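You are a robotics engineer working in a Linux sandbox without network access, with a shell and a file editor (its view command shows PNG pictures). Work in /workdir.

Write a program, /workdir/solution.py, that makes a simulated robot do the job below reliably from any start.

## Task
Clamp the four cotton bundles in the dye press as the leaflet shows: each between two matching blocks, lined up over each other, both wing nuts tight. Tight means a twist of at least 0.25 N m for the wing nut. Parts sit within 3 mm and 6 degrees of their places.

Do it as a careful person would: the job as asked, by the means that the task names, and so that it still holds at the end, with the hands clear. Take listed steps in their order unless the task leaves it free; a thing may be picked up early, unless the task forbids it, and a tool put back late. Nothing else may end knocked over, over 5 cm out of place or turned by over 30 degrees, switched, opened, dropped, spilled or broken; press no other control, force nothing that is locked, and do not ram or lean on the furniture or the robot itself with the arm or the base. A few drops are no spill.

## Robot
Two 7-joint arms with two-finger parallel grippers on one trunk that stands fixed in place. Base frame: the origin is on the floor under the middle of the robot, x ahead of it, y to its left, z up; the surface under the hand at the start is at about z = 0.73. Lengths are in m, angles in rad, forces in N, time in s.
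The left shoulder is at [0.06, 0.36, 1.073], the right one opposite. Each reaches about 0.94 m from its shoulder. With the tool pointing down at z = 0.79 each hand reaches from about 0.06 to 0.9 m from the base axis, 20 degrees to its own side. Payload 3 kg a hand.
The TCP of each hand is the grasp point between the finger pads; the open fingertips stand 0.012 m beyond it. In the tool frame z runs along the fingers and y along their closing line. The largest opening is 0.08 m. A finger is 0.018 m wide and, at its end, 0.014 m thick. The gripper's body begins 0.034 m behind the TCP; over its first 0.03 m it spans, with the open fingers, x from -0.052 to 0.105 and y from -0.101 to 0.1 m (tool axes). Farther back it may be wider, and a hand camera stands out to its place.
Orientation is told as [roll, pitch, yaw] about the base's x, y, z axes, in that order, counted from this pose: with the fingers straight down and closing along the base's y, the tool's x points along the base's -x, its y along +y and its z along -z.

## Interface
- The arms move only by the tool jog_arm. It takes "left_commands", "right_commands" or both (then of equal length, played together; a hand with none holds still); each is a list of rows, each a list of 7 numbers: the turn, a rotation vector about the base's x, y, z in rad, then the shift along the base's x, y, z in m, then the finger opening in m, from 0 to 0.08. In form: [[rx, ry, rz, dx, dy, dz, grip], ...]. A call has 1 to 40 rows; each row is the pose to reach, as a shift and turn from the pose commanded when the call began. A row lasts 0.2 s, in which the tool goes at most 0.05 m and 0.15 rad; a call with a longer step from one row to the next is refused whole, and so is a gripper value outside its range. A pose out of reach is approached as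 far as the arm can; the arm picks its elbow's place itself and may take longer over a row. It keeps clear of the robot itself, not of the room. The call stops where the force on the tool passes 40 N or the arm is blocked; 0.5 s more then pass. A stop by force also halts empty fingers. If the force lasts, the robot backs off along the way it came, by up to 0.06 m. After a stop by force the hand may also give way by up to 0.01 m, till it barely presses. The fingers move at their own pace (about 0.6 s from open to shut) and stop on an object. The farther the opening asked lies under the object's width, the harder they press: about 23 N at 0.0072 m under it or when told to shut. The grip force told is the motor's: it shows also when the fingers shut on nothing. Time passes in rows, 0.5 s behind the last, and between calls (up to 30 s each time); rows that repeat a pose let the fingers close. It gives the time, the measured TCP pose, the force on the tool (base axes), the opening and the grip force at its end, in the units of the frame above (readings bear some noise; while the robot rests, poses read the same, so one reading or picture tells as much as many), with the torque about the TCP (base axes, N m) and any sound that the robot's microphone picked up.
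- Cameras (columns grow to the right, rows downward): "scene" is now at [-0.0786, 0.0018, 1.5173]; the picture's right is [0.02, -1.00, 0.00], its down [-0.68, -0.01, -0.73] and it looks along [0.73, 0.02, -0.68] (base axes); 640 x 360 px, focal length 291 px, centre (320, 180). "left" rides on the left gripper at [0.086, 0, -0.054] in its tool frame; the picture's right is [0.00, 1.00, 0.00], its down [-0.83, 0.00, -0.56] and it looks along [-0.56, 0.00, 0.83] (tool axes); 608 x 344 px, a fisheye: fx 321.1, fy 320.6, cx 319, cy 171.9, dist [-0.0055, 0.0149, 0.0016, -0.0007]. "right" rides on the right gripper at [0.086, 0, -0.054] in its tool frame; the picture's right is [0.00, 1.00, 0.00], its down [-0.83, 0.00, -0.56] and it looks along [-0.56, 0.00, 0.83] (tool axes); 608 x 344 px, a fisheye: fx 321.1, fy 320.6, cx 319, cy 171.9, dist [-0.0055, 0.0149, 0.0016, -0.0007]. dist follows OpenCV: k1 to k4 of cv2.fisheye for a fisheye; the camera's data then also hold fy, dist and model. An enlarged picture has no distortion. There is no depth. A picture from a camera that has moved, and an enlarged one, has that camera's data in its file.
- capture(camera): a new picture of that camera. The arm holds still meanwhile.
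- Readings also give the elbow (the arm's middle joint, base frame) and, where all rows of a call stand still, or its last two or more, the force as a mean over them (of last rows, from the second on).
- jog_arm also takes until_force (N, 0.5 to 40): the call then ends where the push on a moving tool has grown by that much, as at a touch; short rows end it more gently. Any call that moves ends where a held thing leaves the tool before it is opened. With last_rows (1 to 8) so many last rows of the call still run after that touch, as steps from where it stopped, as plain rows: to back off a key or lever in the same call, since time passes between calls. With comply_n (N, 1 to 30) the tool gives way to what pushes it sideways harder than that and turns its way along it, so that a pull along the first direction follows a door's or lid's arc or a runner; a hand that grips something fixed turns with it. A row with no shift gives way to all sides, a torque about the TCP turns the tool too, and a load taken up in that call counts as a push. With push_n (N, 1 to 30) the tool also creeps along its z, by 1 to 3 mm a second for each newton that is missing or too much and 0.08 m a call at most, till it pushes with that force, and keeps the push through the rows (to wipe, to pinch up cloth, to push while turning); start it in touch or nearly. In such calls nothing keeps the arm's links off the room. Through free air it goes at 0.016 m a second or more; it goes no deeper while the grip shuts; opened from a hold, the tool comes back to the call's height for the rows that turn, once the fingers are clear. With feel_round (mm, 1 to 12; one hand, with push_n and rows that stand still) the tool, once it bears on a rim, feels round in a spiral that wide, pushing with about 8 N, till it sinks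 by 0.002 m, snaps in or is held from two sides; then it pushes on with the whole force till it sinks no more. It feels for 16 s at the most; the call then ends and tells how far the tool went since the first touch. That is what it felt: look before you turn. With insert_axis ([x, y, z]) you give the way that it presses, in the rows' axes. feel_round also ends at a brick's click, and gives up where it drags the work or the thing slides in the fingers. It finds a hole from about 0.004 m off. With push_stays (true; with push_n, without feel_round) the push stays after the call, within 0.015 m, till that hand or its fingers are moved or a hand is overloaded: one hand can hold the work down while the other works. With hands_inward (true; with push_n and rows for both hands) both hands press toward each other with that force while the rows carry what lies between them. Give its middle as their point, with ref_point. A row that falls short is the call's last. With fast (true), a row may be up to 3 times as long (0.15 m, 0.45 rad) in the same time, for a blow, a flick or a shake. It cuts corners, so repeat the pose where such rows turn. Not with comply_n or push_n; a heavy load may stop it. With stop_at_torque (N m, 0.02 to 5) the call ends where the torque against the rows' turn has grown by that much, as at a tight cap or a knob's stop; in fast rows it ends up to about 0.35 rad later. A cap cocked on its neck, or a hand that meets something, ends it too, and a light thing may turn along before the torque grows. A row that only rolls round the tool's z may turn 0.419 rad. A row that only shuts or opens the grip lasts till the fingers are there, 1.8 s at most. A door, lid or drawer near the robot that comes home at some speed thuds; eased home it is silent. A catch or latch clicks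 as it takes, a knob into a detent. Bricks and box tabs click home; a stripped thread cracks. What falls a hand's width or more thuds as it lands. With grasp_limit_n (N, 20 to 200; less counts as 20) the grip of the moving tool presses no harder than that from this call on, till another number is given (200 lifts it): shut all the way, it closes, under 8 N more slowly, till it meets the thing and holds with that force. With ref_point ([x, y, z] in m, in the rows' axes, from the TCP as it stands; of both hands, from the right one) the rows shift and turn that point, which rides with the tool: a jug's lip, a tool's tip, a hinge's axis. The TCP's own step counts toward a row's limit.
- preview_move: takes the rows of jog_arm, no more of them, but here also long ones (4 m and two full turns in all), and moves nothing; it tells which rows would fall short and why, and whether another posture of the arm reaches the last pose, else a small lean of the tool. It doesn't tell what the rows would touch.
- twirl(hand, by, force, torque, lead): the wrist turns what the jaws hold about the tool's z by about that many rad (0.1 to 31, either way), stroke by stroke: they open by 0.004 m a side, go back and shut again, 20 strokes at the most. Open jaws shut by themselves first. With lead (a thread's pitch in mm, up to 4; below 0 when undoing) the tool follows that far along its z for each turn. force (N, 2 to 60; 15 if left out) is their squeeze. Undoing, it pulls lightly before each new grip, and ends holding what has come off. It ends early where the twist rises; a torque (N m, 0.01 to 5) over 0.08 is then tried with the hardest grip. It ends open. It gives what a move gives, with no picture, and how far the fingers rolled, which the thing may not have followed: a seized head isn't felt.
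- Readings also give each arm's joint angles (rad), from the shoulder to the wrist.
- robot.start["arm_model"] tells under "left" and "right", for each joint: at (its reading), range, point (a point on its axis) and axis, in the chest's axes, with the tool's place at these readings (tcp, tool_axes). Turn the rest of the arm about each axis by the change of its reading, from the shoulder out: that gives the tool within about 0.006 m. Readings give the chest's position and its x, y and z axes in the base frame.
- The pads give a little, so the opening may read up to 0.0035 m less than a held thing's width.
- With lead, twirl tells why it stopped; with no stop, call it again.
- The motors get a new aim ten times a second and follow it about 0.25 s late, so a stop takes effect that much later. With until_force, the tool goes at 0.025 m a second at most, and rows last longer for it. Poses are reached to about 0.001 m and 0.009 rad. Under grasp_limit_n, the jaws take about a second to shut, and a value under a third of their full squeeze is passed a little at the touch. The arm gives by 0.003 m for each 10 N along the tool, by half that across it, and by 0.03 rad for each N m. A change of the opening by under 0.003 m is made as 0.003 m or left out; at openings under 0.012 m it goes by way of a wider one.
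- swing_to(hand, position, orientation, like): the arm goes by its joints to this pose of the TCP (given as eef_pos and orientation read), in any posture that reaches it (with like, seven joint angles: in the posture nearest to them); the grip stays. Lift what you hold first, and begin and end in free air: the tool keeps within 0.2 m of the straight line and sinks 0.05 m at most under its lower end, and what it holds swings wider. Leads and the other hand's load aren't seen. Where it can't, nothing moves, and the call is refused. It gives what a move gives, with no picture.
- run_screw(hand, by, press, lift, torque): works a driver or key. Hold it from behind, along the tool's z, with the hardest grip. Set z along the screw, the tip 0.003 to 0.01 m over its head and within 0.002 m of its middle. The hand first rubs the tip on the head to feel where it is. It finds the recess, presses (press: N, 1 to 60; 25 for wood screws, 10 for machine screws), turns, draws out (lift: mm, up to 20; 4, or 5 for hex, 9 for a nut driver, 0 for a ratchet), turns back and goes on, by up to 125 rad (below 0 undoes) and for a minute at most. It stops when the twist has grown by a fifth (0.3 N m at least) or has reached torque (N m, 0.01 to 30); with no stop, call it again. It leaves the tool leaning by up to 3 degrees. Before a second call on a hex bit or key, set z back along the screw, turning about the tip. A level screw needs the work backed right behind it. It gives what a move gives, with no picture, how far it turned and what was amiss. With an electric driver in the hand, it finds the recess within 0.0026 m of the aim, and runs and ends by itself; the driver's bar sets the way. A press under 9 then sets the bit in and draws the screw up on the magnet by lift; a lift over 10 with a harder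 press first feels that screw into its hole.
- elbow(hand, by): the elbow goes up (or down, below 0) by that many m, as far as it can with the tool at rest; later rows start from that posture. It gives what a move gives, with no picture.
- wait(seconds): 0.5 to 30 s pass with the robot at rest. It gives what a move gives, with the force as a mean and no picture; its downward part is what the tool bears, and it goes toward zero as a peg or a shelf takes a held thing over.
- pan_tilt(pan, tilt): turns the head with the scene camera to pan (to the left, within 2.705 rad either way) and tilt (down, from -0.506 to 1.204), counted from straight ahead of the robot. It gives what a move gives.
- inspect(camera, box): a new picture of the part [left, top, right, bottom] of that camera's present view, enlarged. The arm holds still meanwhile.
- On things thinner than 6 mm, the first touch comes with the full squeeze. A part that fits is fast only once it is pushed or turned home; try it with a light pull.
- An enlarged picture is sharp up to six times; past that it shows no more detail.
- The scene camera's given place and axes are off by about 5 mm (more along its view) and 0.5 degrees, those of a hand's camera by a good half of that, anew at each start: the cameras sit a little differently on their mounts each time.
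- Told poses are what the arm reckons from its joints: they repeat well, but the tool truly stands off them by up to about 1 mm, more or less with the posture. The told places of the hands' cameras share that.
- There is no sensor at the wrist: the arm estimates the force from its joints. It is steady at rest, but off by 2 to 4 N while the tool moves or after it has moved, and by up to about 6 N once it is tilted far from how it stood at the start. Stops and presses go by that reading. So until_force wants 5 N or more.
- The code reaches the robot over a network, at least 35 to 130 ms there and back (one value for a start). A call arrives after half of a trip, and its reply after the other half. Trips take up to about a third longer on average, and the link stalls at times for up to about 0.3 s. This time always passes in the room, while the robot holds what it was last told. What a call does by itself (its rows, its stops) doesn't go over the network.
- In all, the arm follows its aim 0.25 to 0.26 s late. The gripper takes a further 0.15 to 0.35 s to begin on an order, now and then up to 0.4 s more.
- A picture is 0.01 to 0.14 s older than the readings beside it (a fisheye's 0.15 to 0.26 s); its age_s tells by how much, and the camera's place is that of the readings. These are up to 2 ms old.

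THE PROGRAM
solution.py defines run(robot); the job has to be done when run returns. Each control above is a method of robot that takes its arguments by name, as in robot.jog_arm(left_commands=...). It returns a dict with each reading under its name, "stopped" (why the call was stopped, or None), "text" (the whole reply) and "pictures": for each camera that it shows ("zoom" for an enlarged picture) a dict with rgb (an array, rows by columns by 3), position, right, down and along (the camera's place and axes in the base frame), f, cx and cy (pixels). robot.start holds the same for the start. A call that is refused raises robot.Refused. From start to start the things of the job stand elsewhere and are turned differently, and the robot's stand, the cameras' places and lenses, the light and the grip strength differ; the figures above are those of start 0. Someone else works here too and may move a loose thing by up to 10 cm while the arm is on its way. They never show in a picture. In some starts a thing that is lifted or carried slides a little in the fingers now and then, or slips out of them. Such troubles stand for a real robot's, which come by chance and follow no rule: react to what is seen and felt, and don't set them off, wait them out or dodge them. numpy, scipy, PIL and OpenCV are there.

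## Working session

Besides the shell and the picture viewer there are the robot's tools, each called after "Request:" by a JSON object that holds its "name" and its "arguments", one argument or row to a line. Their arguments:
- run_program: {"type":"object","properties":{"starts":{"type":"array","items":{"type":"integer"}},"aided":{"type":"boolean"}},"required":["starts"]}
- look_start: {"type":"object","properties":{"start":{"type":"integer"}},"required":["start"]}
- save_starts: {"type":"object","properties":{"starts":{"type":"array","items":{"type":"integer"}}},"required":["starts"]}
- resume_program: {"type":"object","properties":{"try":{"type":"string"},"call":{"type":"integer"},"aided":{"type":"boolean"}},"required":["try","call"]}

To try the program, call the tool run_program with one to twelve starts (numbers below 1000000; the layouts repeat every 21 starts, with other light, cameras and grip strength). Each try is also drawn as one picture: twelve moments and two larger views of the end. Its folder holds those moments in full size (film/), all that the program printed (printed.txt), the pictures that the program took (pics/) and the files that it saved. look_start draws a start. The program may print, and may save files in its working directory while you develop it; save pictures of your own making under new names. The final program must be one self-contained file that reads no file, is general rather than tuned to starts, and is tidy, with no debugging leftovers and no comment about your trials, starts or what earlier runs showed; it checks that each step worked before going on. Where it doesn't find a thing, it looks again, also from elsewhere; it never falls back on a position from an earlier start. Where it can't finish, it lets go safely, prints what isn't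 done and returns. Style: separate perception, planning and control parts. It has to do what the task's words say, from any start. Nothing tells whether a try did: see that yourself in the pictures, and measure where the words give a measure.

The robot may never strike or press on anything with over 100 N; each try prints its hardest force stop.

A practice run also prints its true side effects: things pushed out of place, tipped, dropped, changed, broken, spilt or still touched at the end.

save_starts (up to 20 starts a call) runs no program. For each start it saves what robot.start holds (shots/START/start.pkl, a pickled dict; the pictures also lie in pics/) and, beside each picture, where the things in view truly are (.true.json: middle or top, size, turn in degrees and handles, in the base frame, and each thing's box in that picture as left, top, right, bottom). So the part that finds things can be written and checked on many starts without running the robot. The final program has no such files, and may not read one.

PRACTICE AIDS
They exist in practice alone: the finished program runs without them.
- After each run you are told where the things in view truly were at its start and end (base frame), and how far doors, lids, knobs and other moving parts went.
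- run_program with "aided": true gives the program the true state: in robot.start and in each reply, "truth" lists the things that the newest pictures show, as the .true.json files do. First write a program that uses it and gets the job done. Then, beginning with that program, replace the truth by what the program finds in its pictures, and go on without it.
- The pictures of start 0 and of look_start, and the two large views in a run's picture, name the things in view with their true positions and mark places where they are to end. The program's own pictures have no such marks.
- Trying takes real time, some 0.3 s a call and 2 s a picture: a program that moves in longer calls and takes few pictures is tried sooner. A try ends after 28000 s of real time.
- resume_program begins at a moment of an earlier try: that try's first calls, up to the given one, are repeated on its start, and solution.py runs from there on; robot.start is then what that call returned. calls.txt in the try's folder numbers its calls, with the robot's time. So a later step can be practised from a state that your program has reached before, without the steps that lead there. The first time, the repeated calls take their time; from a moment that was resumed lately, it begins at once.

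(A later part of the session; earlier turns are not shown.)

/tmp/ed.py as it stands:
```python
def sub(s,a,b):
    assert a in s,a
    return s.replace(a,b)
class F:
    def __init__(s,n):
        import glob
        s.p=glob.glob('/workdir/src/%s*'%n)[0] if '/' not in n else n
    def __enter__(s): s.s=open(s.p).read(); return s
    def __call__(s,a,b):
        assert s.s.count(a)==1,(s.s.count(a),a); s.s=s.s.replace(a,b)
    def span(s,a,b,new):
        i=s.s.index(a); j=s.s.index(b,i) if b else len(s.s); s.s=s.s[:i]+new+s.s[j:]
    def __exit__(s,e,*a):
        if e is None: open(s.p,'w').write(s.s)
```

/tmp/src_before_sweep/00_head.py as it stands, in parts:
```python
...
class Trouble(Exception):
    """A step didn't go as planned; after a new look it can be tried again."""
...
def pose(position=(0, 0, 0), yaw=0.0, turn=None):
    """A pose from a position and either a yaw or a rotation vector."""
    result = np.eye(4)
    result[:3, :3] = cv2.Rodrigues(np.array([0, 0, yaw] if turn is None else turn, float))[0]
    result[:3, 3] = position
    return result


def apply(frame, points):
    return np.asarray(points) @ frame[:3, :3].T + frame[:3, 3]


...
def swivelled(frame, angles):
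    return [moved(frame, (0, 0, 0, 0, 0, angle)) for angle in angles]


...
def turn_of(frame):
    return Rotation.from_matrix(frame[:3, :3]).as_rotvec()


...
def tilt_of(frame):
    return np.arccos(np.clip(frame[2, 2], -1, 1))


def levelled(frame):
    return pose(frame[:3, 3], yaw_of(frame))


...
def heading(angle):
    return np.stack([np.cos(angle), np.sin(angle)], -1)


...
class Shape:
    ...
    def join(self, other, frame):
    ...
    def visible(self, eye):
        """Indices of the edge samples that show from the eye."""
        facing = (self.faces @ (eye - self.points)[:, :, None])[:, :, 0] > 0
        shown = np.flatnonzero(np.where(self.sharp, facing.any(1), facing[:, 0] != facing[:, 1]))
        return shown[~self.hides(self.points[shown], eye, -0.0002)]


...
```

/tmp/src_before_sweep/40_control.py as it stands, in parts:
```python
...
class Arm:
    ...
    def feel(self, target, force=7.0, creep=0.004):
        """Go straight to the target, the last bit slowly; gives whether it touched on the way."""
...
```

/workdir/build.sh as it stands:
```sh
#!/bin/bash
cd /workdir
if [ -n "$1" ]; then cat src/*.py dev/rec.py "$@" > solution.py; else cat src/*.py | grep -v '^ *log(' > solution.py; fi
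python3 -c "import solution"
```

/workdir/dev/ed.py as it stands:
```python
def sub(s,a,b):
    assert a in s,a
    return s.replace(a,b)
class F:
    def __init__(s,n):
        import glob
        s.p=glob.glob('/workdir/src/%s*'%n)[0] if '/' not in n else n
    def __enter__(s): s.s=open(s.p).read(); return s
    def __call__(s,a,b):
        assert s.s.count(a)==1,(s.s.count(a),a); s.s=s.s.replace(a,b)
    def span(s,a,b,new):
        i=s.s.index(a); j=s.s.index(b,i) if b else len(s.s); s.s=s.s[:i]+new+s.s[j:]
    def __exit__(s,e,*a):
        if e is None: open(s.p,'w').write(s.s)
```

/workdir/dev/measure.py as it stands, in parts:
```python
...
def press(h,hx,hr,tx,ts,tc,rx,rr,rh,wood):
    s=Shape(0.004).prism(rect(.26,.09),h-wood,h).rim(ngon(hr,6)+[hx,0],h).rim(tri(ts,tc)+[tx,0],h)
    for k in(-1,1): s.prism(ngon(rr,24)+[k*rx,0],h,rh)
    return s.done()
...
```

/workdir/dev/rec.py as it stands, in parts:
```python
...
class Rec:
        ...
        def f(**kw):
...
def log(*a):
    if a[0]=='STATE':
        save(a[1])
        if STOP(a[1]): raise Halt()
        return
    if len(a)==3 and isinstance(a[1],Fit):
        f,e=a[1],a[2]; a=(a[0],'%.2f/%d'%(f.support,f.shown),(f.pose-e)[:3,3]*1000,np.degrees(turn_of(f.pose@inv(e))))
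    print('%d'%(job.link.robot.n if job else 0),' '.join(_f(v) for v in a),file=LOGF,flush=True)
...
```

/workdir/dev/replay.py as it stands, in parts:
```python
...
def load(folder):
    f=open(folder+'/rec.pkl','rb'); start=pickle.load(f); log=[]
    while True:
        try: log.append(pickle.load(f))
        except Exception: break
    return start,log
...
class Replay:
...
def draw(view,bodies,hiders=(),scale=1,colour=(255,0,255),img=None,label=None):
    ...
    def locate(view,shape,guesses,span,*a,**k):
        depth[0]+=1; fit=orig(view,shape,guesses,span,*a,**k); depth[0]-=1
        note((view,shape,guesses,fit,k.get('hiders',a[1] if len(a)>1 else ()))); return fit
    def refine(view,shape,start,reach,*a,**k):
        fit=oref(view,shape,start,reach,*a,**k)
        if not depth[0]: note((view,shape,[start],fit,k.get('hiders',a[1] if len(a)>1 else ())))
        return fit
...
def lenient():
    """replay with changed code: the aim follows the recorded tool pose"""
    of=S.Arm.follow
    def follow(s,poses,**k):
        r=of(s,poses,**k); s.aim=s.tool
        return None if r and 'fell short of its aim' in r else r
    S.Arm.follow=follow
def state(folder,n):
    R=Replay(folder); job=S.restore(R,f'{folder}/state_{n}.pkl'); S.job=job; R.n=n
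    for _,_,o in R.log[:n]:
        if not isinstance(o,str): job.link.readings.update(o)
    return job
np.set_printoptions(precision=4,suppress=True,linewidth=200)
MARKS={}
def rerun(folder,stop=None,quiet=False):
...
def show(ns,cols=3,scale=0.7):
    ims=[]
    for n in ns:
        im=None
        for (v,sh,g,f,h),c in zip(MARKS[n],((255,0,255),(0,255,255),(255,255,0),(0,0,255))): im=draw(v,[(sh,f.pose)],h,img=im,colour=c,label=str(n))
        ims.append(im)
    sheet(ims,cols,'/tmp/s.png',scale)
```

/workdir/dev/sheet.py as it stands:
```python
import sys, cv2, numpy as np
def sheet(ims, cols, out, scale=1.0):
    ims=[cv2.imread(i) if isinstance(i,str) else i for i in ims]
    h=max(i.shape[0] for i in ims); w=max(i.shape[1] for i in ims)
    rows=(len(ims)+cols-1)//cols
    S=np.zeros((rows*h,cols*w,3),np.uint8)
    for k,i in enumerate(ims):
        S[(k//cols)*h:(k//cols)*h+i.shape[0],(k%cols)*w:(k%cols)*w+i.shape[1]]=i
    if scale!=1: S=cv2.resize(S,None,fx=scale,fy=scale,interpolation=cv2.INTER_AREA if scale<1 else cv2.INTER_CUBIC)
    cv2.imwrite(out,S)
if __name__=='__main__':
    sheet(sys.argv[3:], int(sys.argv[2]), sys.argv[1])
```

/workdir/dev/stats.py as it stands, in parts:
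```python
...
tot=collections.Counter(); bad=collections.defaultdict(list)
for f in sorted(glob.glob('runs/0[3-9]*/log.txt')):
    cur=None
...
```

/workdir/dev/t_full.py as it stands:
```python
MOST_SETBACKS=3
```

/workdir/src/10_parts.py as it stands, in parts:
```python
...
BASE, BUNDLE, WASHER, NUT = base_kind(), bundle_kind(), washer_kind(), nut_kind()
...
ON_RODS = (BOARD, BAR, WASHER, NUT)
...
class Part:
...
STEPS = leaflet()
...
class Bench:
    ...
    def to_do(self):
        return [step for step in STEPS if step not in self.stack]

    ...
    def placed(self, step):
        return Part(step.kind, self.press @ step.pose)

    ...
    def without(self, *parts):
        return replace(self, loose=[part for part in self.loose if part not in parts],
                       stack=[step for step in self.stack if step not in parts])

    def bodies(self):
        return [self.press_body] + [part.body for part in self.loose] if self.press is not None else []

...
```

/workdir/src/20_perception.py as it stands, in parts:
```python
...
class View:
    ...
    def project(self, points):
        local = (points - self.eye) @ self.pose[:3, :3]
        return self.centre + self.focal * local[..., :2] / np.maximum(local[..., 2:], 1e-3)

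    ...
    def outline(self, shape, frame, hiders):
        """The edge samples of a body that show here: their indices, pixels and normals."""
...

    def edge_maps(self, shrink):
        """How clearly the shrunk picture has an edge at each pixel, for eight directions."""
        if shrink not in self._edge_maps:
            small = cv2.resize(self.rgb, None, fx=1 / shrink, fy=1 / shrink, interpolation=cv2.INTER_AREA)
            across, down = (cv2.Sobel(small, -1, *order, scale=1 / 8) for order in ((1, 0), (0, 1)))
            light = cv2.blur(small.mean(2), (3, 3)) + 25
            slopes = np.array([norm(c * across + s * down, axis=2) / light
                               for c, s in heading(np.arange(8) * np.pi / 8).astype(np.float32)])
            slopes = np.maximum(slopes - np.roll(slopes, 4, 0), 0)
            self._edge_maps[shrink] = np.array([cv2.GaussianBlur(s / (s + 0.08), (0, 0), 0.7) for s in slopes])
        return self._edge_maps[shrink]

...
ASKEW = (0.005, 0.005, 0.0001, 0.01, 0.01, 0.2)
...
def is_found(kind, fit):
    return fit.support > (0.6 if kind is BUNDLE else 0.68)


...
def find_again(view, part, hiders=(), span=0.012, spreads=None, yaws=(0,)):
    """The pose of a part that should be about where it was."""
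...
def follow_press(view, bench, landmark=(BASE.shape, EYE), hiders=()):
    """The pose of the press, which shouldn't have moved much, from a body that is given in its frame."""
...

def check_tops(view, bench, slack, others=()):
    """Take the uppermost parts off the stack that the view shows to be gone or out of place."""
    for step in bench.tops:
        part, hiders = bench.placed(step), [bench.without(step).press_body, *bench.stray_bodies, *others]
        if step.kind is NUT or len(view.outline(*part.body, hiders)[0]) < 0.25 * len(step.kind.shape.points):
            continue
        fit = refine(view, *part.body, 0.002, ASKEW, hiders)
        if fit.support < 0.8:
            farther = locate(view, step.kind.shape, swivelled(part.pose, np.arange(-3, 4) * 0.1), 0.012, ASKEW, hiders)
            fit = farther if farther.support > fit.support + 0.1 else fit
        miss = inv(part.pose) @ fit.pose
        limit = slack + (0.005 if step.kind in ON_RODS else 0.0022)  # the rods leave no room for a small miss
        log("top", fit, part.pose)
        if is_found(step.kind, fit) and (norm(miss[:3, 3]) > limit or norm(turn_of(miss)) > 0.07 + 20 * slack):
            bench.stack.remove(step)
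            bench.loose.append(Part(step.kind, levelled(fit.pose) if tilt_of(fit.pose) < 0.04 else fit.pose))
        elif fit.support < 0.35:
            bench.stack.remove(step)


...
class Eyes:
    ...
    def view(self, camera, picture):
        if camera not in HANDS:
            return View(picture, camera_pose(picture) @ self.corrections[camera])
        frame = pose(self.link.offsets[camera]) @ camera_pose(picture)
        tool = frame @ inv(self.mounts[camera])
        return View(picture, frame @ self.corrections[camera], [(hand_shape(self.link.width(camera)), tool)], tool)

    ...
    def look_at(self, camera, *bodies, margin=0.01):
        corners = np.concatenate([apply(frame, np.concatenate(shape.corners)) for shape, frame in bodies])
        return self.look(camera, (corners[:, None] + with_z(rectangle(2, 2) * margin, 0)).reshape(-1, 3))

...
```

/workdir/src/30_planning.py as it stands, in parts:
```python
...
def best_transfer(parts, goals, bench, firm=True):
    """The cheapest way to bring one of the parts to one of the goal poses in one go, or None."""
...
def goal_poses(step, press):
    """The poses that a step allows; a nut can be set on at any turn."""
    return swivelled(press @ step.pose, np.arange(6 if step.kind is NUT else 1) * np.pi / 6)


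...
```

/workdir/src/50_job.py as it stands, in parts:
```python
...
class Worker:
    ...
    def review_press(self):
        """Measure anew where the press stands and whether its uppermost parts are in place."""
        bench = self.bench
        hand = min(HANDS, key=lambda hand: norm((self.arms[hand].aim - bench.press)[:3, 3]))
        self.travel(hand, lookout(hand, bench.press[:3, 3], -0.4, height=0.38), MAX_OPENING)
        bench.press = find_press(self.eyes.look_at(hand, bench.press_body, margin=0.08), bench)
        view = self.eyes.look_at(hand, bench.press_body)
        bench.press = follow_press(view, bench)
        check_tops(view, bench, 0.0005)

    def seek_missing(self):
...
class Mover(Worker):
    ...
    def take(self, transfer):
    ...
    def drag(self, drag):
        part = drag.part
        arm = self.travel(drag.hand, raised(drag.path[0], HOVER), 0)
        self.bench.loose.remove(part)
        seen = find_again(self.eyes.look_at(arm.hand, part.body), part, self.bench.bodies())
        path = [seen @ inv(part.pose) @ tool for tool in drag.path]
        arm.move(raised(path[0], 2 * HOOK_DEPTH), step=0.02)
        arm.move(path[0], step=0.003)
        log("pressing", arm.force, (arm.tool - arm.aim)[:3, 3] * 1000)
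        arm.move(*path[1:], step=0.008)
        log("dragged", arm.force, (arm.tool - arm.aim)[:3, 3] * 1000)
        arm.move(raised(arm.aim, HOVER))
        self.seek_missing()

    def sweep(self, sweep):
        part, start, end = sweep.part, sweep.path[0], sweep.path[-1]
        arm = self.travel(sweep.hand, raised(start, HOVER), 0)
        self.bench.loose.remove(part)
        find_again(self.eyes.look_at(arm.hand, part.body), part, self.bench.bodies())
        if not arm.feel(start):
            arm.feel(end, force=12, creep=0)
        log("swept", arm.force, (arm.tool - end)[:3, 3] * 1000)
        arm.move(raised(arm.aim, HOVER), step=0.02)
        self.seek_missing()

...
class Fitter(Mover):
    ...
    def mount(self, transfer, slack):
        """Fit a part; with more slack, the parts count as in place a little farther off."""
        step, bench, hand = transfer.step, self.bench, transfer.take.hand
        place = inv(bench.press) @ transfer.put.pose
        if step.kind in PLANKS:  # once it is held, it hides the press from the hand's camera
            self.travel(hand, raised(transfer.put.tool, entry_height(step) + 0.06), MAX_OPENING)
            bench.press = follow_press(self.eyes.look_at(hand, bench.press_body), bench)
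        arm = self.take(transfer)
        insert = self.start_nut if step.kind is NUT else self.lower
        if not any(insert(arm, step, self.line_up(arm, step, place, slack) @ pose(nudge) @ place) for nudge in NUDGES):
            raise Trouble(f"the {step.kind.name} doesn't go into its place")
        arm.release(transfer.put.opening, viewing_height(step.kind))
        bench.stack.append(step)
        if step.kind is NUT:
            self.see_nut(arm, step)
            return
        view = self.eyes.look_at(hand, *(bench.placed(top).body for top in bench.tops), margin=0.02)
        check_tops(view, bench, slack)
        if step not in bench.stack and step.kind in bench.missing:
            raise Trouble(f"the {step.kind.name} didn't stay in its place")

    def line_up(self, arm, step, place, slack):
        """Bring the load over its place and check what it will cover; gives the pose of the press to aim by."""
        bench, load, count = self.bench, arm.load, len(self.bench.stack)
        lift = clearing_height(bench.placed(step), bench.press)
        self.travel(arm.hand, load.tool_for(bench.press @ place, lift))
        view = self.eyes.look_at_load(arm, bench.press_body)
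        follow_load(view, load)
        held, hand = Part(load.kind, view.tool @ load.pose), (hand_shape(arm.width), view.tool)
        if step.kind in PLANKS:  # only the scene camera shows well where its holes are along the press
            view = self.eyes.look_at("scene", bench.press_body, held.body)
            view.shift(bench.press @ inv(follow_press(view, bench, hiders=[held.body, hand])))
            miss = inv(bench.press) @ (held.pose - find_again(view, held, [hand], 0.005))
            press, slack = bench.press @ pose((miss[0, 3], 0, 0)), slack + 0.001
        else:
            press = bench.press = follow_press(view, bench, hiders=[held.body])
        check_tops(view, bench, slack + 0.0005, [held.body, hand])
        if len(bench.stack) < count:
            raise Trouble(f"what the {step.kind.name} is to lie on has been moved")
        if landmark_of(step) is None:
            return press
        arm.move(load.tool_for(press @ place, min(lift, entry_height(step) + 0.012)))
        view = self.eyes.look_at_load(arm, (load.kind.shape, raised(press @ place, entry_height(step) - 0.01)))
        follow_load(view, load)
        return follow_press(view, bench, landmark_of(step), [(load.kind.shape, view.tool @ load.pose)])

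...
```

```bash
cd /workdir; ./build.sh dev/t_full.py; cat > dev/tops_test.py <<'EOF'
"""replays every mount of recorded runs and stores the arguments of check_tops"""
import sys,glob,os; sys.path.insert(0,'dev')
from replay import *
from dataclasses import replace
lenient(); S.log=lambda *a:None
out=[]
orig=S.check_tops
def spy_tops(view,bench,slack,others=()):
    for step in bench.tops:
        part,hiders=bench.placed(step),[bench.without(step).press_body,*bench.stray_bodies,*others]
        if step.kind is S.NUT: continue
        shown=len(view.outline(*part.body,hiders)[0]); vis=len(step.kind.shape.visible(S.apply(S.inv(part.pose),view.eye)))
        rec=dict(run=cur[0],n=job.link.robot.n,mount=cur[1],before=bool(others),top=S.STEPS.index(step),shown=shown,vis=vis,scene=view.tool is None)
        if shown>=12:
            fit=S.refine(view,*part.body,0.002,S.ASKEW,hiders)
            if fit.support<0.8:
                far=S.locate(view,step.kind.shape,S.swivelled(part.pose,np.arange(-3,4)*0.1),0.012,S.ASKEW,hiders)
                fit=far if far.support>fit.support+0.1 else fit
            m=S.inv(part.pose)@fit.pose
            rec.update(sup=fit.support,miss=S.norm(m[:3,3])*1000,turn=np.degrees(S.norm(S.turn_of(m))))
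        out.append(rec)
S.check_tops=spy_tops
for folder in sys.argv[2:]:
    for l in open(folder+'/log.txt'):
        p=l.split()
        if p[1:3]==['ACTION','MOUNT'] and int(p[3])<17 and os.path.exists(f'{folder}/state_{p[0]}.pkl'):
            job=state(folder,int(p[0])); cur=(folder[5:],int(p[3]))
            try:
                b=job.bench; step=b.to_do[0]
                parts=[q for q in b.loose if q.kind is step.kind]
                t=S.best_transfer(parts,S.goal_poses(step,b.press),b)
                job.mount(replace(t,step=step),0)
            except (End,Exception) as e: print(cur,repr(e)[:80])
    pickle.dump(out,open(sys.argv[1],'wb'))
EOF
ls -d runs/069* runs/070* runs/072* | while read d; do [ -f $d/rec.pkl ] && echo $d; done > /tmp/list; wc -l /tmp/list
export OMP_NUM_THREADS=1
(timeout 560 python3 dev/tops_test.py /tmp/t1.pkl $(head -11 /tmp/list) > /tmp/t1.txt 2>&1 &) ; timeout 560 python3 dev/tops_test.py /tmp/t2.pkl $(tail -n +12 /tmp/list) > /tmp/t2.txt 2>&1; sleep 10; wc -l /tmp/t1.txt /tmp/t2.txt; head -8 /tmp/t1.txt
```

```text
22 /tmp/list
  149 /tmp/t1.txt
  120 /tmp/t2.txt
  269 total
('069_start105', 0) End('diverged at 167: swing_to vs wait')
('069_start105', 1) End('diverged at 190: swing_to vs jog_arm')
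('069_start105', 3) End('diverged at 232: swing_to vs jog_arm')
('069_start105', 5) End('diverged at 271: swing_to vs wait')
('069_start105', 6) End('diverged at 289: swing_to vs wait')
('069_start105', 7) End('diverged at 314: swing_to vs wait')
('069_start105', 8) End('diverged at 335: swing_to vs wait')
box differs at 374 [180, 0, 472, 310] [180, 0, 472, 295]
```

```bash
cd /workdir && python3 - <<'EOF'
s=open('dev/replay.py').read()
s=s.replace("""job.link.readings.update(o)
    return job""","""job.link.readings.update(o)
    import gzip
    for h,(aim,op) in pickle.load(gzip.open(f'{folder}/state_{n}.pkl','rb'))['arms'].items(): job.arms[h].aim=aim
    return job""")
open('dev/replay.py','w').write(s)
EOF
export OMP_NUM_THREADS=1
(timeout 560 python3 dev/tops_test.py /tmp/t1.pkl $(head -11 /tmp/list) > /tmp/t1.txt 2>&1 &) ; timeout 560 python3 dev/tops_test.py /tmp/t2.pkl $(tail -n +12 /tmp/list) > /tmp/t2.txt 2>&1; sleep 15; wc -l /tmp/t1.txt /tmp/t2.txt; grep -v "box differs" /tmp/t1.txt | head -8
cat > /tmp/b.py <<'EOF'
import pickle,collections,numpy as np
R=pickle.load(open('/tmp/t1.pkl','rb'))+pickle.load(open('/tmp/t2.pkl','rb'))
G=collections.defaultdict(list)
for r in R: G[r['mount'],not r['before'],r['top']].append(r)
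for k in sorted(G):
    g=G[k]; f=[r for r in g if 'sup' in r and r['shown']>=25 and r['shown']>0.4*r['vis']]
    q=lambda key,rs,ps:' '.join('%.2f'%x if key=='sup' else '%.1f'%x for x in np.percentile([r[key] for r in rs],ps)) if rs else '-'
    print('mount %2d %s top %2d n=%2d ok=%2d'%(k[0],'after ' if k[1] else 'before',k[2],len(g),len(f)),'shown',q('shown',g,[0,50]),'vis',q('vis',g,[50]),'| sup',q('sup',f,[0,10,50]),'| miss',q('miss',f,[50,90,100]),'| turn',q('turn',f,[90,100]))
EOF
python3 /tmp/b.py
```

```text
  67 /tmp/t1.txt
   8 /tmp/t2.txt
  75 total
('069_start106', 1) Trouble('stopped in row 8 (left hand): the held thing left the tool; the command
('069_start106', 13) Trouble('stopped in row 4 (right hand): the held thing left the tool; the comman
('069_start108', 0) Trouble("the triangle block isn't where it was expected")
('069_start114', 6) Trouble('stopped in row 7 (left hand): the held thing left the tool; the command
('069_start115', 4) Trouble("the triangle block isn't where it was expected")
('069_start115', 4) Trouble('stopped in row 5 (right hand): the held thing left the tool; the comman
('069_start117', 9) Trouble("the cotton bundle isn't where it was expected")
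('069_start117', 13) End('diverged at 491: inspect vs inspect')
mount  0 after  top  0 n=22 ok=22 shown 54.0 54.0 vis 83.0 | sup 0.94 0.98 1.00 | miss 0.6 1.0 1.1 | turn 1.3 1.5
mount  1 before top  0 n=23 ok=23 shown 69.0 69.0 vis 69.0 | sup 0.75 0.87 0.96 | miss 0.5 1.0 1.0 | turn 0.8 1.1
mount  1 after  top  0 n=22 ok=22 shown 33.0 35.0 vis 69.0 | sup 1.00 1.00 1.00 | miss 0.5 0.9 1.0 | turn 0.9 1.1
mount  1 after  top  1 n=22 ok=22 shown 56.0 56.0 vis 86.0 | sup 0.96 0.96 0.98 | miss 0.5 0.9 1.1 | turn 1.0 1.4
mount  2 before top  0 n=23 ok= 0 shown 17.0 24.0 vis 83.0 | sup - | miss - | turn -
mount  2 before top  1 n=23 ok=23 shown 66.0 72.0 vis 72.0 | sup 0.92 0.98 1.00 | miss 0.5 0.8 1.0 | turn 0.8 1.3
mount  2 after  top  1 n=23 ok=23 shown 32.0 36.0 vis 72.0 | sup 1.00 1.00 1.00 | miss 0.6 0.9 1.0 | turn 0.8 1.4
mount  2 after  top  2 n=23 ok=23 shown 129.0 129.0 vis 129.0 | sup 0.91 0.98 0.99 | miss 0.5 0.8 1.4 | turn 0.6 1.5
mount  3 before top  1 n=23 ok= 0 shown 24.0 26.0 vis 86.0 | sup - | miss - | turn -
mount  3 before top  2 n=23 ok=23 shown 72.0 82.0 vis 112.0 | sup 0.97 0.99 1.00 | miss 0.7 1.7 5.3 | turn 0.5 3.3
mount  3 after  top  2 n=22 ok=22 shown 58.0 64.0 vis 112.0 | sup 1.00 1.00 1.00 | miss 0.9 1.6 1.8 | turn 0.7 0.8
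mount  3 after  top  3 n=22 ok=22 shown 129.0 129.0 vis 129.0 | sup 0.98 0.98 0.98 | miss 0.5 0.8 1.3 | turn 0.4 0.6
mount  4 before top  2 n=23 ok=23 shown 98.0 104.0 vis 129.0 | sup 0.95 0.98 0.99 | miss 0.7 1.4 1.6 | turn 0.8 1.0
mount  4 before top  3 n=22 ok=22 shown 57.0 62.0 vis 112.0 | sup 1.00 1.00 1.00 | miss 0.9 1.9 2.1 | turn 0.4 0.6
mount  4 before top  5 n= 1 ok= 1 shown 64.0 64.0 vis 72.0 | sup 1.00 1.00 1.00 | miss 0.6 0.6 0.6 | turn 0.2 0.2
mount  4 after  top  3 n=22 ok=22 shown 55.0 58.0 vis 112.0 | sup 1.00 1.00 1.00 | miss 1.0 1.7 2.2 | turn 0.5 0.5
mount  4 after  top  4 n=23 ok=23 shown 60.0 60.0 vis 83.0 | sup 0.95 1.00 1.00 | miss 0.6 0.9 1.4 | turn 1.2 1.7
mount  4 after  top  5 n= 1 ok= 1 shown 42.0 42.0 vis 72.0 | sup 1.00 1.00 1.00 | miss 0.4 0.4 0.4 | turn 0.1 0.1
mount  5 before top  3 n=22 ok=22 shown 97.0 100.0 vis 129.0 | sup 0.98 0.99 1.00 | miss 0.7 1.1 1.3 | turn 0.5 0.6
mount  5 before top  4 n=22 ok=22 shown 35.0 41.0 vis 69.0 | sup 0.59 1.00 1.00 | miss 0.6 1.0 15.1 | turn 0.9 3.5
mount  5 after  top  4 n=22 ok=22 shown 33.0 35.0 vis 69.0 | sup 0.70 1.00 1.00 | miss 0.5 1.1 15.4 | turn 0.9 1.2
mount  5 after  top  5 n=22 ok=22 shown 62.0 62.0 vis 86.0 | sup 0.98 1.00 1.00 | miss 0.6 0.8 1.1 | turn 0.7 1.0
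mount  6 before top  4 n=23 ok=23 shown 42.0 55.0 vis 83.0 | sup 0.98 1.00 1.00 | miss 1.0 2.1 15.8 | turn 0.8 2.4
mount  6 before top  5 n=23 ok=23 shown 50.0 50.0 vis 86.0 | sup 1.00 1.00 1.00 | miss 0.9 1.5 1.6 | turn 0.9 1.0
mount  6 after  top  6 n=22 ok=22 shown 240.0 242.0 vis 328.0 | sup 0.94 0.95 0.97 | miss 0.6 1.0 1.4 | turn 0.2 0.3
mount  7 before top  6 n=22 ok=22 shown 164.0 206.0 vis 423.0 | sup 0.84 0.86 0.96 | miss 0.6 0.8 1.2 | turn 0.7 1.0
mount  7 after  top  7 n=22 ok=22 shown 35.0 36.0 vis 62.0 | sup 0.92 0.97 1.00 | miss 1.0 1.8 2.0 | turn 0.3 0.4
mount  8 before top  7 n=22 ok= 4 shown 20.0 23.5 vis 48.0 | sup 1.00 1.00 1.00 | miss 1.3 1.4 1.4 | turn 0.0 0.0
mount  8 after  top  7 n=22 ok= 6 shown 22.0 24.0 vis 48.0 | sup 0.96 0.98 1.00 | miss 0.8 1.3 1.4 | turn 0.0 0.0
mount  8 after  top  8 n=22 ok=22 shown 65.0 65.0 vis 90.0 | sup 0.94 0.97 0.98 | miss 1.0 1.6 1.8 | turn 0.5 0.7
mount  9 before top  7 n=22 ok= 0 shown 10.0 16.0 vis 62.0 | sup - | miss - | turn -
mount  9 before top  8 n=22 ok=22 shown 31.0 39.0 vis 76.0 | sup 0.93 0.97 1.00 | miss 0.9 1.2 1.9 | turn 0.6 2.0
mount  9 after  top  8 n=22 ok=22 shown 33.0 39.0 vis 76.0 | sup 0.98 1.00 1.00 | miss 0.9 1.2 1.7 | turn 0.5 0.7
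mount  9 after  top  9 n=22 ok=22 shown 129.0 129.0 vis 129.0 | sup 0.98 0.99 1.00 | miss 0.4 0.9 1.7 | turn 0.6 0.8
mount 10 before top  8 n=22 ok= 0 shown 26.0 32.0 vis 90.0 | sup - | miss - | turn -
mount 10 before top  9 n=22 ok=22 shown 51.0 57.0 vis 112.0 | sup 0.81 1.00 1.00 | miss 0.9 1.6 1.8 | turn 0.8 1.1
mount 10 after  top  9 n=22 ok=22 shown 57.0 62.0 vis 112.0 | sup 0.82 1.00 1.00 | miss 1.0 1.6 2.2 | turn 0.7 0.7
mount 10 after  top 10 n=22 ok=22 shown 129.0 129.0 vis 129.0 | sup 0.98 0.98 0.98 | miss 0.5 0.8 1.0 | turn 0.5 0.6
mount 11 before top  9 n=22 ok=22 shown 100.0 102.0 vis 128.0 | sup 0.89 0.92 0.98 | miss 0.8 1.2 2.3 | turn 0.6 1.1
mount 11 before top 10 n=22 ok=17 shown 23.0 128.0 vis 128.0 | sup 0.92 0.93 0.98 | miss 0.7 1.1 1.5 | turn 0.8 0.9
mount 11 after  top 10 n=22 ok=22 shown 69.0 128.0 vis 128.0 | sup 0.91 0.95 0.98 | miss 0.8 1.5 1.7 | turn 0.9 1.4
mount 11 after  top 11 n=22 ok=22 shown 41.0 42.0 vis 62.0 | sup 0.93 0.95 1.00 | miss 0.5 1.1 1.2 | turn 0.3 0.5
mount 12 before top 10 n=23 ok=23 shown 89.0 91.0 vis 129.0 | sup 0.95 0.97 0.99 | miss 0.6 0.9 1.0 | turn 0.5 0.6
mount 12 before top 11 n=23 ok= 4 shown 20.0 24.0 vis 48.0 | sup 1.00 1.00 1.00 | miss 0.8 1.0 1.0 | turn 0.0 0.0
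mount 12 after  top 11 n=23 ok=14 shown 23.0 25.0 vis 48.0 | sup 0.96 0.97 1.00 | miss 0.7 1.2 1.5 | turn 0.0 0.1
mount 12 after  top 12 n=23 ok=23 shown 71.0 71.0 vis 90.0 | sup 1.00 1.00 1.00 | miss 0.5 1.0 1.2 | turn 0.8 1.1
mount 13 before top 11 n=24 ok=24 shown 36.0 38.0 vis 62.0 | sup 0.89 1.00 1.00 | miss 1.1 1.7 2.0 | turn 0.2 0.2
mount 13 before top 12 n=24 ok=24 shown 41.0 52.0 vis 90.0 | sup 0.77 0.92 1.00 | miss 1.2 2.0 4.9 | turn 1.3 1.6
mount 13 after  top 13 n=22 ok=22 shown 145.0 150.0 vis 236.0 | sup 0.99 0.99 1.00 | miss 0.7 1.2 1.8 | turn 0.4 0.4
mount 14 before top 13 n=22 ok=18 shown 92.0 230.5 vis 333.0 | sup 0.81 0.91 0.97 | miss 0.7 1.1 1.2 | turn 0.9 1.3
mount 14 after  top 14 n=22 ok=22 shown 42.0 42.0 vis 88.0 | sup 0.83 0.91 0.98 | miss 0.7 0.9 1.1 | turn 0.2 0.3
mount 15 before top 14 n=21 ok= 7 shown 0.0 0.0 vis 89.0 | sup 0.95 0.95 0.98 | miss 0.3 0.8 1.0 | turn 0.3 0.3
mount 15 after  top 14 n=21 ok= 5 shown 0.0 0.0 vis 89.0 | sup 0.91 0.93 0.96 | miss 0.6 1.5 1.9 | turn 0.3 0.3
mount 15 after  top 15 n=21 ok=21 shown 42.0 42.0 vis 88.0 | sup 0.86 0.95 0.98 | miss 0.8 1.1 1.3 | turn 0.3 0.4
mount 16 before top 14 n=21 ok=21 shown 42.0 42.0 vis 88.0 | sup 0.87 0.91 0.95 | miss 0.6 1.0 1.1 | turn 0.3 0.4
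mount 16 before top 15 n=21 ok= 5 shown 0.0 8.0 vis 89.0 | sup 0.95 0.95 0.98 | miss 0.4 1.0 1.4 | turn 0.2 0.2
```

```bash
cd /workdir && PYTHONPATH=dev python3 - <<'EOF'
from ed import F
with F('20') as f:
    f('''        if step.kind is NUT or len(view.outline(*part.body, hiders)[0]) < 0.25 * len(step.kind.shape.points):
            continue
        fit = refine(view, *part.body, 0.002, ASKEW, hiders)
        if fit.support < 0.8:
            farther = locate(view, step.kind.shape, swivelled(part.pose, np.arange(-3, 4) * 0.1), 0.012, ASKEW, hiders)
            fit = farther if farther.support > fit.support + 0.1 else fit
        miss = inv(part.pose) @ fit.pose
        limit = slack + (0.005 if step.kind in ON_RODS else 0.0022)  # the rods leave no room for a small miss
        log("top", fit, part.pose)
        if is_found(step.kind, fit) and (norm(miss[:3, 3]) > limit or norm(turn_of(miss)) > 0.07 + 20 * slack):
            bench.stack.remove(step)
            bench.loose.append(Part(step.kind, levelled(fit.pose) if tilt_of(fit.pose) < 0.04 else fit.pose))
        elif fit.support < 0.35:
            bench.stack.remove(step)
''','''        if step.kind is NUT or not view.shows_share(*part.body, hiders, 0.4):
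            continue
        fit = fit_top(view, part, hiders)
        miss = inv(part.pose) @ fit.pose
        limit = slack + (0.005 if step.kind in ON_RODS else 0.0022)  # the rods leave no room for a small miss
        log("top", fit, part.pose)
        if fit.support < 0.5 or norm(miss[:3, 3]) > limit or norm(turn_of(miss)) > 0.07 + 20 * slack:
            bench.stack.remove(step)
            if is_found(step.kind, fit):
                bench.loose.append(Part(step.kind, levelled(fit.pose) if tilt_of(fit.pose) < 0.04 else fit.pose))
''')
    f('''def check_tops(view''','''def fit_top(view, part, hiders):
    """The fit of a part in the press where it was put, or else the best one round about."""
    shape = part.kind.shape
    guesses = swivelled(part.pose, [0] if shape.is_round else np.arange(-5, 6) * 0.1)
    fit = refine(view, shape, part.pose, 0.002, ASKEW, hiders)
    for span in (0.012, 0.03):
        if fit.support < 0.8:
            farther = locate(view, shape, guesses, span, ASKEW, hiders)
            fit = farther if farther.support > fit.support + 0.1 else fit
    return fit


def check_tops(view''')
    f('''    def edge_maps(self, shrink):''','''    def shows_share(self, shape, frame, hiders, share):
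        """Whether enough of a body shows to measure it: that share of what would show with nothing before it."""
        at_most = len(shape.visible(apply(inv(frame), self.eye)))
        return len(self.outline(shape, frame, hiders)[0]) >= max(25, share * at_most)

    def edge_maps(self, shrink):''')
with F('50') as f:
    f('''        self.bench.loose.remove(part)
        find_again(self.eyes.look_at(arm.hand, part.body), part, self.bench.bodies())
        if not arm.feel(start):''','''        self.bench.loose.remove(sweep.part)
        if not arm.feel(start):''')
    f('''        part, start, end = sweep.part, sweep.path[0], sweep.path[-1]''','''        start, end = sweep.path[0], sweep.path[-1]''')
    f('''            bench.press = follow_press(self.eyes.look_at(hand, bench.press_body), bench)
        arm = self.take(transfer)''','''            view = self.eyes.look_at(hand, bench.press_body)
            bench.press = follow_press(view, bench)
            self.check_under(step, view, slack)
        arm = self.take(transfer)''')
    f('''        check_tops(view, bench, slack + 0.0005, [held.body, hand])
        if len(bench.stack) < count:
            raise Trouble(f"what the {step.kind.name} is to lie on has been moved")
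''','''        self.check_under(step, view, slack, [held.body, hand])
''')
    f('''        bench, load, count = self.bench, arm.load, len(self.bench.stack)
''','''        bench, load = self.bench, arm.load
''')
    f('''    def line_up(self''','''    def check_under(self, step, view, slack, hiders=()):
        count = len(self.bench.stack)
        check_tops(view, self.bench, slack + 0.0005, hiders)
        if len(self.bench.stack) < count:
            raise Trouble(f"what the {step.kind.name} is to lie on has been moved")

    def line_up(self''')
EOF
sed -n '/^def find_stray/,/^def find_again/p' src/20_perception.py
```

```text
def find_stray(view, kind, bench):
    """A part of that kind that has fallen on the press, or None."""
    fits, bare = [], [step for step in bench.stack if step in bench.tops or step.kind in PLANKS]
    for ledge in [bench.base, *map(bench.placed, bare)]:
        far = ledge.kind.outline.max(0) // 0.03
        spots = with_z(0.03 * grid(*[np.arange(-count, count + 1) for count in far]), ledge.kind.height)
        for turns in attitudes(kind)[:2]:
            guesses = [ledge.pose @ pose(spot) @ turn for spot in spots for turn in turns]
            fits.append(locate(view, kind.shape, guesses, 0.018, ASKEW, [bench.press_body], tries=4))
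    best = max(fits, key=lambda fit: fit.evidence)
    log("stray", best, best.pose)
    is_open = best.shown > 0.65 * len(kind.shape.visible(apply(inv(best.pose), view.eye)))
    return Part(kind, best.pose) if is_open and best.support > 0.8 else None


def find_again(view, part, hiders=(), span=0.012, spreads=None, yaws=(0,)):
```

```bash
cd /workdir && PYTHONPATH=dev python3 - <<'EOF'
from ed import F
with F('20') as f:
    f('''    is_open = best.shown > 0.65 * len(kind.shape.visible(apply(inv(best.pose), view.eye)))
''','''    is_open = view.shows_share(kind.shape, best.pose, [bench.press_body], 0.65)
''')
EOF
./build.sh dev/t_full.py; cat > dev/tops_test.py <<'EOF'
"""replays every mount of recorded runs; check_tops as it is, and with each top expected in a wrong place"""
import sys,glob,os; sys.path.insert(0,'dev')
from replay import *
from dataclasses import replace
lenient()
out=[]; last=[]
S.log=lambda *a: last.append(a) if a[0]=='top' else None
orig=S.check_tops; rng=np.random.default_rng(0)
def spy_tops(view,bench,slack,others=()):
    b=replace(bench,stack=list(bench.stack),loose=list(bench.loose)); last.clear(); orig(view,b,slack,others)
    base=dict(run=cur[0],n=job.link.robot.n,mount=cur[1],scene=view.tool is None)
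    for _,fit,P in last:
        st=min(bench.tops,key=lambda s:S.norm(bench.placed(s).pose-P))
        out.append(dict(base,top=S.STEPS.index(st),fake=0,sup=fit.support,miss=S.norm((fit.pose-P)[:3,3])*1000,gone=st not in b.stack,held=bool(others)))
    for st in bench.tops:
        if st.kind in S.ON_RODS or st.kind is S.NUT or rng.random()<0.5: continue
        d=rng.uniform(0.005,0.025)*S.heading(rng.uniform(0,7)); fake=replace(st,pose=st.pose@S.pose((*d,0),rng.normal()*0.1)) if not hasattr(st,'_replace') else st._replace(pose=st.pose@S.pose((*d,0),rng.normal()*0.1))
        part=S.Part(st.kind,bench.press@fake.pose); hid=[bench.without(st).press_body,*others]
        if not view.shows_share(*part.body,hid,0.4): continue
        fit=S.fit_top(view,part,hid)
        out.append(dict(base,top=S.STEPS.index(st),fake=S.norm(d)*1000,sup=fit.support,miss=S.norm((fit.pose-part.pose)[:3,3])*1000,err=S.norm((fit.pose-bench.placed(st).pose)[:3,3])*1000,found=S.is_found(st.kind,fit)))
S.check_tops=spy_tops
for folder in sys.argv[2:]:
    for l in open(folder+'/log.txt'):
        p=l.split()
        if p[1:3]==['ACTION','MOUNT'] and os.path.exists(f'{folder}/state_{p[0]}.pkl'):
            job=state(folder,int(p[0])); cur=(folder[5:],int(p[3]))
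            try:
                b=job.bench; step=b.to_do[0]
                parts=[q for q in b.loose if q.kind is step.kind]
                t=S.best_transfer(parts,S.goal_poses(step,b.press),b)
                job.mount(replace(t,step=step),0)
            except (End,Exception) as e: print(cur,repr(e)[:80])
    pickle.dump(out,open(sys.argv[1],'wb'))
EOF
export OMP_NUM_THREADS=1
timeout 560 python3 dev/tops_test.py /tmp/t1.pkl $(head -11 /tmp/list) > /tmp/t1.txt 2>&1 & timeout 560 python3 dev/tops_test.py /tmp/t2.pkl $(tail -n +12 /tmp/list) > /tmp/t2.txt 2>&1; wait;  cat /tmp/t1.txt /tmp/t2.txt | grep -v "box differs\|Trouble" | head -8
cat > /tmp/b.py <<'EOF'
import pickle,collections,numpy as np
R=pickle.load(open('/tmp/t1.pkl','rb'))+pickle.load(open('/tmp/t2.pkl','rb'))
real=[r for r in R if not r['fake']]; fake=[r for r in R if r['fake']]
print(len(real),len(fake))
P=lambda r:{k:(round(float(v),2) if isinstance(v,float) else v) for k,v in r.items()}
for r in real:
    if r['gone'] or r['sup']<0.78: print(P(r))
print('fake unnoticed')
for r in fake:
    if r['sup']>=0.5 and r['miss']<3.7: print(P(r))
print('fake: not found',sum(not r['found'] for r in fake),'found wrongly')
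for r in fake:
    if r['found'] and r['err']>3: print(P(r))
EOF
python3 /tmp/b.py
```

```text
('069_start117', 13) End('diverged at 491: inspect vs inspect')
('070_start107', 6) End('diverged at 332: wait vs jog_arm')
('072_start127', 13) End('diverged at 452: wait vs jog_arm')
('072_start136', 3) End('diverged at 212: wait vs swing_to')
1114 509
{'run': '069_start106', 'n': 362, 'mount': 10, 'scene': False, 'top': 9, 'fake': 0, 'sup': 1.0, 'miss': 2.24, 'gone': True, 'held': False}
{'run': '069_start106', 'n': 441, 'mount': 13, 'scene': True, 'top': 12, 'fake': 0, 'sup': 0.77, 'miss': 1.17, 'gone': False, 'held': True}
{'run': '070_start107', 'n': 316, 'mount': 6, 'scene': False, 'top': 4, 'fake': 0, 'sup': 1.0, 'miss': 3.25, 'gone': True, 'held': False}
{'run': '070_start107', 'n': 329, 'mount': 6, 'scene': True, 'top': 4, 'fake': 0, 'sup': 1.0, 'miss': 3.78, 'gone': True, 'held': True}
{'run': '072_start127', 'n': 449, 'mount': 13, 'scene': True, 'top': 12, 'fake': 0, 'sup': 0.94, 'miss': 4.88, 'gone': True, 'held': True}
{'run': '072_start136', 'n': 207, 'mount': 3, 'scene': False, 'top': 2, 'fake': 0, 'sup': 0.99, 'miss': 5.26, 'gone': True, 'held': True}
{'run': '072_start136', 'n': 307, 'mount': 5, 'scene': False, 'top': 4, 'fake': 0, 'sup': 1.0, 'miss': 15.23, 'gone': True, 'held': True}
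{'run': '072_start136', 'n': 313, 'mount': 5, 'scene': False, 'top': 4, 'fake': 0, 'sup': 1.0, 'miss': 15.33, 'gone': True, 'held': False}
{'run': '072_start136', 'n': 329, 'mount': 6, 'scene': False, 'top': 4, 'fake': 0, 'sup': 1.0, 'miss': 15.21, 'gone': True, 'held': False}
{'run': '072_start136', 'n': 344, 'mount': 6, 'scene': True, 'top': 4, 'fake': 0, 'sup': 1.0, 'miss': 15.78, 'gone': True, 'held': True}
fake unnoticed
{'run': '069_start106', 'n': 382, 'mount': 11, 'scene': False, 'top': 10, 'fake': 24.64, 'sup': 0.6, 'miss': 2.42, 'err': 24.79, 'found': False}
{'run': '070_start112', 'n': 436, 'mount': 12, 'scene': False, 'top': 10, 'fake': 7.93, 'sup': 0.82, 'miss': 1.82, 'err': 6.98, 'found': True}
fake: not found 11 found wrongly
{'run': '069_start106', 'n': 376, 'mount': 11, 'scene': False, 'top': 10, 'fake': 22.04, 'sup': 0.97, 'miss': 16.67, 'err': 22.56, 'found': True}
{'run': '069_start106', 'n': 441, 'mount': 13, 'scene': True, 'top': 12, 'fake': 16.38, 'sup': 0.83, 'miss': 19.32, 'err': 4.2, 'found': True}
{'run': '069_start108', 'n': 413, 'mount': 11, 'scene': False, 'top': 9, 'fake': 24.17, 'sup': 0.82, 'miss': 15.48, 'err': 9.42, 'found': True}
{'run': '069_start109', 'n': 239, 'mount': 3, 'scene': False, 'top': 2, 'fake': 21.31, 'sup': 0.85, 'miss': 14.01, 'err': 7.3, 'found': True}
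{'run': '069_start109', 'n': 478, 'mount': 11, 'scene': False, 'top': 10, 'fake': 16.36, 'sup': 0.94, 'miss': 13.47, 'err': 4.31, 'found': True}
{'run': '069_start114', 'n': 274, 'mount': 5, 'scene': False, 'top': 4, 'fake': 19.33, 'sup': 0.68, 'miss': 13.66, 'err': 5.67, 'found': True}
{'run': '069_start117', 'n': 266, 'mount': 5, 'scene': False, 'top': 3, 'fake': 21.55, 'sup': 0.89, 'miss': 12.79, 'err': 9.38, 'found': True}
{'run': '070_start107', 'n': 316, 'mount': 6, 'scene': False, 'top': 4, 'fake': 19.88, 'sup': 1.0, 'miss': 16.63, 'err': 3.25, 'found': True}
{'run': '070_start107', 'n': 499, 'mount': 12, 'scene': False, 'top': 10, 'fake': 23.72, 'sup': 0.86, 'miss': 14.92, 'err': 9.89, 'found': True}
{'run': '070_start112', 'n': 436, 'mount': 12, 'scene': False, 'top': 10, 'fake': 7.93, 'sup': 0.82, 'miss': 1.82, 'err': 6.98, 'found': True}
{'run': '070_start116', 'n': 145, 'mount': 3, 'scene': False, 'top': 2, 'fake': 22.21, 'sup': 0.8, 'miss': 13.06, 'err': 9.25, 'found': True}
{'run': '070_start116', 'n': 151, 'mount': 3, 'scene': False, 'top': 2, 'fake': 19.29, 'sup': 0.8, 'miss': 16.81, 'err': 20.47, 'found': True}
{'run': '070_start116', 'n': 183, 'mount': 5, 'scene': False, 'top': 3, 'fake': 17.04, 'sup': 0.97, 'miss': 13.95, 'err': 3.13, 'found': True}
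{'run': '070_start116', 'n': 290, 'mount': 10, 'scene': False, 'top': 8, 'fake': 14.71, 'sup': 0.94, 'miss': 10.8, 'err': 4.0, 'found': True}
{'run': '070_start116', 'n': 296, 'mount': 10, 'scene': False, 'top': 9, 'fake': 20.78, 'sup': 0.82, 'miss': 13.85, 'err': 19.92, 'found': True}
{'run': '070_start116', 'n': 310, 'mount': 11, 'scene': False, 'top': 10, 'fake': 22.04, 'sup': 0.85, 'miss': 15.12, 'err': 8.61, 'found': True}
{'run': '070_start118', 'n': 213, 'mount': 3, 'scene': False, 'top': 2, 'fake': 20.78, 'sup': 0.8, 'miss': 14.63, 'err': 7.13, 'found': True}
{'run': '070_start118', 'n': 219, 'mount': 3, 'scene': False, 'top': 3, 'fake': 21.31, 'sup': 0.81, 'miss': 14.03, 'err': 7.32, 'found': True}
{'run': '072_start126', 'n': 261, 'mount': 3, 'scene': False, 'top': 2, 'fake': 22.21, 'sup': 0.68, 'miss': 37.42, 'err': 59.13, 'found': True}
{'run': '072_start126', 'n': 281, 'mount': 4, 'scene': False, 'top': 3, 'fake': 18.0, 'sup': 0.8, 'miss': 11.27, 'err': 8.77, 'found': True}
{'run': '072_start127', 'n': 449, 'mount': 13, 'scene': True, 'top': 12, 'fake': 12.75, 'sup': 0.94, 'miss': 15.91, 'err': 4.88, 'found': True}
{'run': '072_start127', 'n': 498, 'mount': 13, 'scene': True, 'top': 12, 'fake': 12.14, 'sup': 0.92, 'miss': 15.92, 'err': 4.8, 'found': True}
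{'run': '072_start130', 'n': 306, 'mount': 5, 'scene': False, 'top': 3, 'fake': 22.14, 'sup': 0.89, 'miss': 16.02, 'err': 7.28, 'found': True}
{'run': '072_start131', 'n': 339, 'mount': 12, 'scene': False, 'top': 10, 'fake': 19.96, 'sup': 0.84, 'miss': 11.11, 'err': 9.63, 'found': True}
{'run': '072_start136', 'n': 307, 'mount': 5, 'scene': False, 'top': 4, 'fake': 7.51, 'sup': 1.0, 'miss': 16.9, 'err': 15.23, 'found': True}
```

```bash
cd /workdir && ls runs/072_start127 | grep -v state_; sed -n '/^44[0-9] /,/^500 /p' runs/072_start127/log.txt | cut -c1-140 | head -40; cat > /tmp/a.py <<'EOF'
import sys; sys.path.insert(0,'dev')
from replay import *
from dataclasses import replace
lenient(); S.log=lambda *a:None
ims=[]
def spy_tops(view,bench,slack,others=()):
    if view.tool is not None: return
    st=S.STEPS[12]; part=bench.placed(st); hid=[bench.without(st).press_body,*others]
    f0=S.refine(view,*part.body,0.002,S.ASKEW,hid); f1=S.fit_top(view,part,hid)
    c=(view.project(part.middle)*6).astype(int)
    for f in (None,f0,f1):
        im=draw(view,[(part.kind.shape,f.pose)] if f else [],hid,scale=6); ims.append(im[c[1]-240:c[1]+240,c[0]-240:c[0]+240].copy())
        if f: print(f.support,(f.pose-part.pose)[:3,3]*1000)
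S.check_tops=spy_tops
for folder in ('runs/072_start127','runs/069_start106'):
    n=[l.split()[0] for l in open(folder+'/log.txt') if 'MOUNT 13' in l][0 if '127' in folder else -1]
    job=state(folder,int(n)); b=job.bench; step=b.to_do[0]
    t=S.best_transfer([q for q in b.loose if q.kind is step.kind],S.goal_poses(step,b.press),b)
    try: job.mount(replace(t,step=step),0)
    except (End,Exception) as e: print(repr(e))
sheet(ims,3,'/tmp/s.png',1)
EOF
python3 /tmp/a.py
```

```text
calls.txt
film
film.png
log.txt
pics
printed.txt
rec.pkl
solution.py
442 width -0.4
444 seen 1.00/88 [-0.5 1.1 -0.0] [-0.0 -0.0 -0.0]
444 seen 1.00/88 [-0.0 1.0 -0.1] [-0.1 -0.0 0.0]
448 held 1.00/88 [-0.0 -0.0 -0.1] [-0.0 -0.0 0.0]
449 press 0.98/282 [0.2 -0.0 0.2] [-0.0 -0.0 0.0]
449 seen 0.99/265 [0.7 -0.9 0.0] [0.0 0.0 0.1]
449 top 0.94/52 [4.9 -0.1 0.0] [1.2 0.1 1.1]
449 TROUBLE what the clamp bar is to lie on has been moved 
457 whole press 0.97/952 [1.0 -0.8 -0.0] [0.0 0.0 0.1]
458 press 0.95/286 [-0.5 0.2 -0.0] [0.0 -0.0 -0.0]
458 top 0.96/107 [0.7 -0.5 0.0] [0.3 -0.3 -0.1]
462 scene clamp bar 0.99/357 [782.7 -246.5 739.0] [0.0 0.0 90.3]
462 ACTION MOUNT 12 square block left g0 (0.726 0.012 0.847 y-88 t0)->(0.721 0.011 0.847 y-89 t0)
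465 seen 1.00/71 [-3.8 -0.2 0.0] [-0.0 0.0 -0.8]
468 width -0.9
470 seen 1.00/45 [-0.3 -0.4 0.0] [-0.0 0.0 -0.2]
470 seen 1.00/43 [-0.0 0.5 0.3] [0.2 0.1 -0.0]
474 held 1.00/63 [-0.0 0.0 0.1] [0.2 0.1 -0.0]
474 press 1.00/25 [0.2 0.0 -0.1] [0.0 0.0 -0.0]
474 top 0.97/93 [0.6 0.1 0.1] [0.3 -0.0 -0.2]
476 lowered 0.1 [0.7 1.5 2.4]
480 top 1.00/71 [-0.1 0.6 0.1] [0.1 0.0 0.2]
480 ACTION MOUNT 13 clamp bar right g0 (0.783 -0.247 0.739 y90 t0)->(0.721 0.053 0.861 y90 t0)
485 press 0.95/168 [-0.6 0.3 0.2] [-0.0 0.0 -0.1]
488 seen 1.00/165 [-0.3 0.4 -0.0] [-0.0 0.0 -0.0]
491 width -0.4
493 seen 1.00/88 [-0.6 1.6 0.0] [-0.0 0.0 0.1]
493 seen 1.00/88 [-0.0 -0.0 -0.0] [-0.1 -0.0 0.0]
497 held 1.00/88 [0.0 -0.0 -0.1] [-0.0 -0.0 0.0]
498 press 0.97/283 [0.0 0.2 0.2] [-0.0 -0.0 0.0]
498 seen 0.99/265 [0.6 -1.3 0.0] [0.0 0.0 0.0]
498 top 0.92/71 [0.3 0.3 0.0] [-0.1 -0.0 0.4]
502 held 1.00/88 [-0.0 -0.0 -0.1] [-0.0 -0.0 0.0]
503 lowered 0.0 [1.0 0.3 -0.3]
507 top 1.00/149 [-0.6 1.7 -0.1] [-0.1 0.0 0.0]
507 ACTION MOUNT 14 washer left g0 (0.628 0.162 0.739 y0 t0)->(0.720 0.162 0.875 y0 t0)
512 seen 0.99/88 [0.2 -0.2 -0.0] [-0.0 -0.0 -0.0]
515 width -2.5
517 seen 0.98/56 [0.3 -0.2 0.0] [0.0 -0.0 0.0]
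517 seen 0.98/56 [-0.5 0.1 0.5] [0.4 -0.5 0.0]
0.7887323943661971 [0.6627 0.0287 0.0131]
0.9423076923076923 [ 4.8805 -0.0731  0.0039]
End('diverged at 452: wait vs jog_arm')
0.7746478873239436 [0.9499 0.6776 0.0108]
0.7746478873239436 [0.9499 0.6776 0.0108]
```

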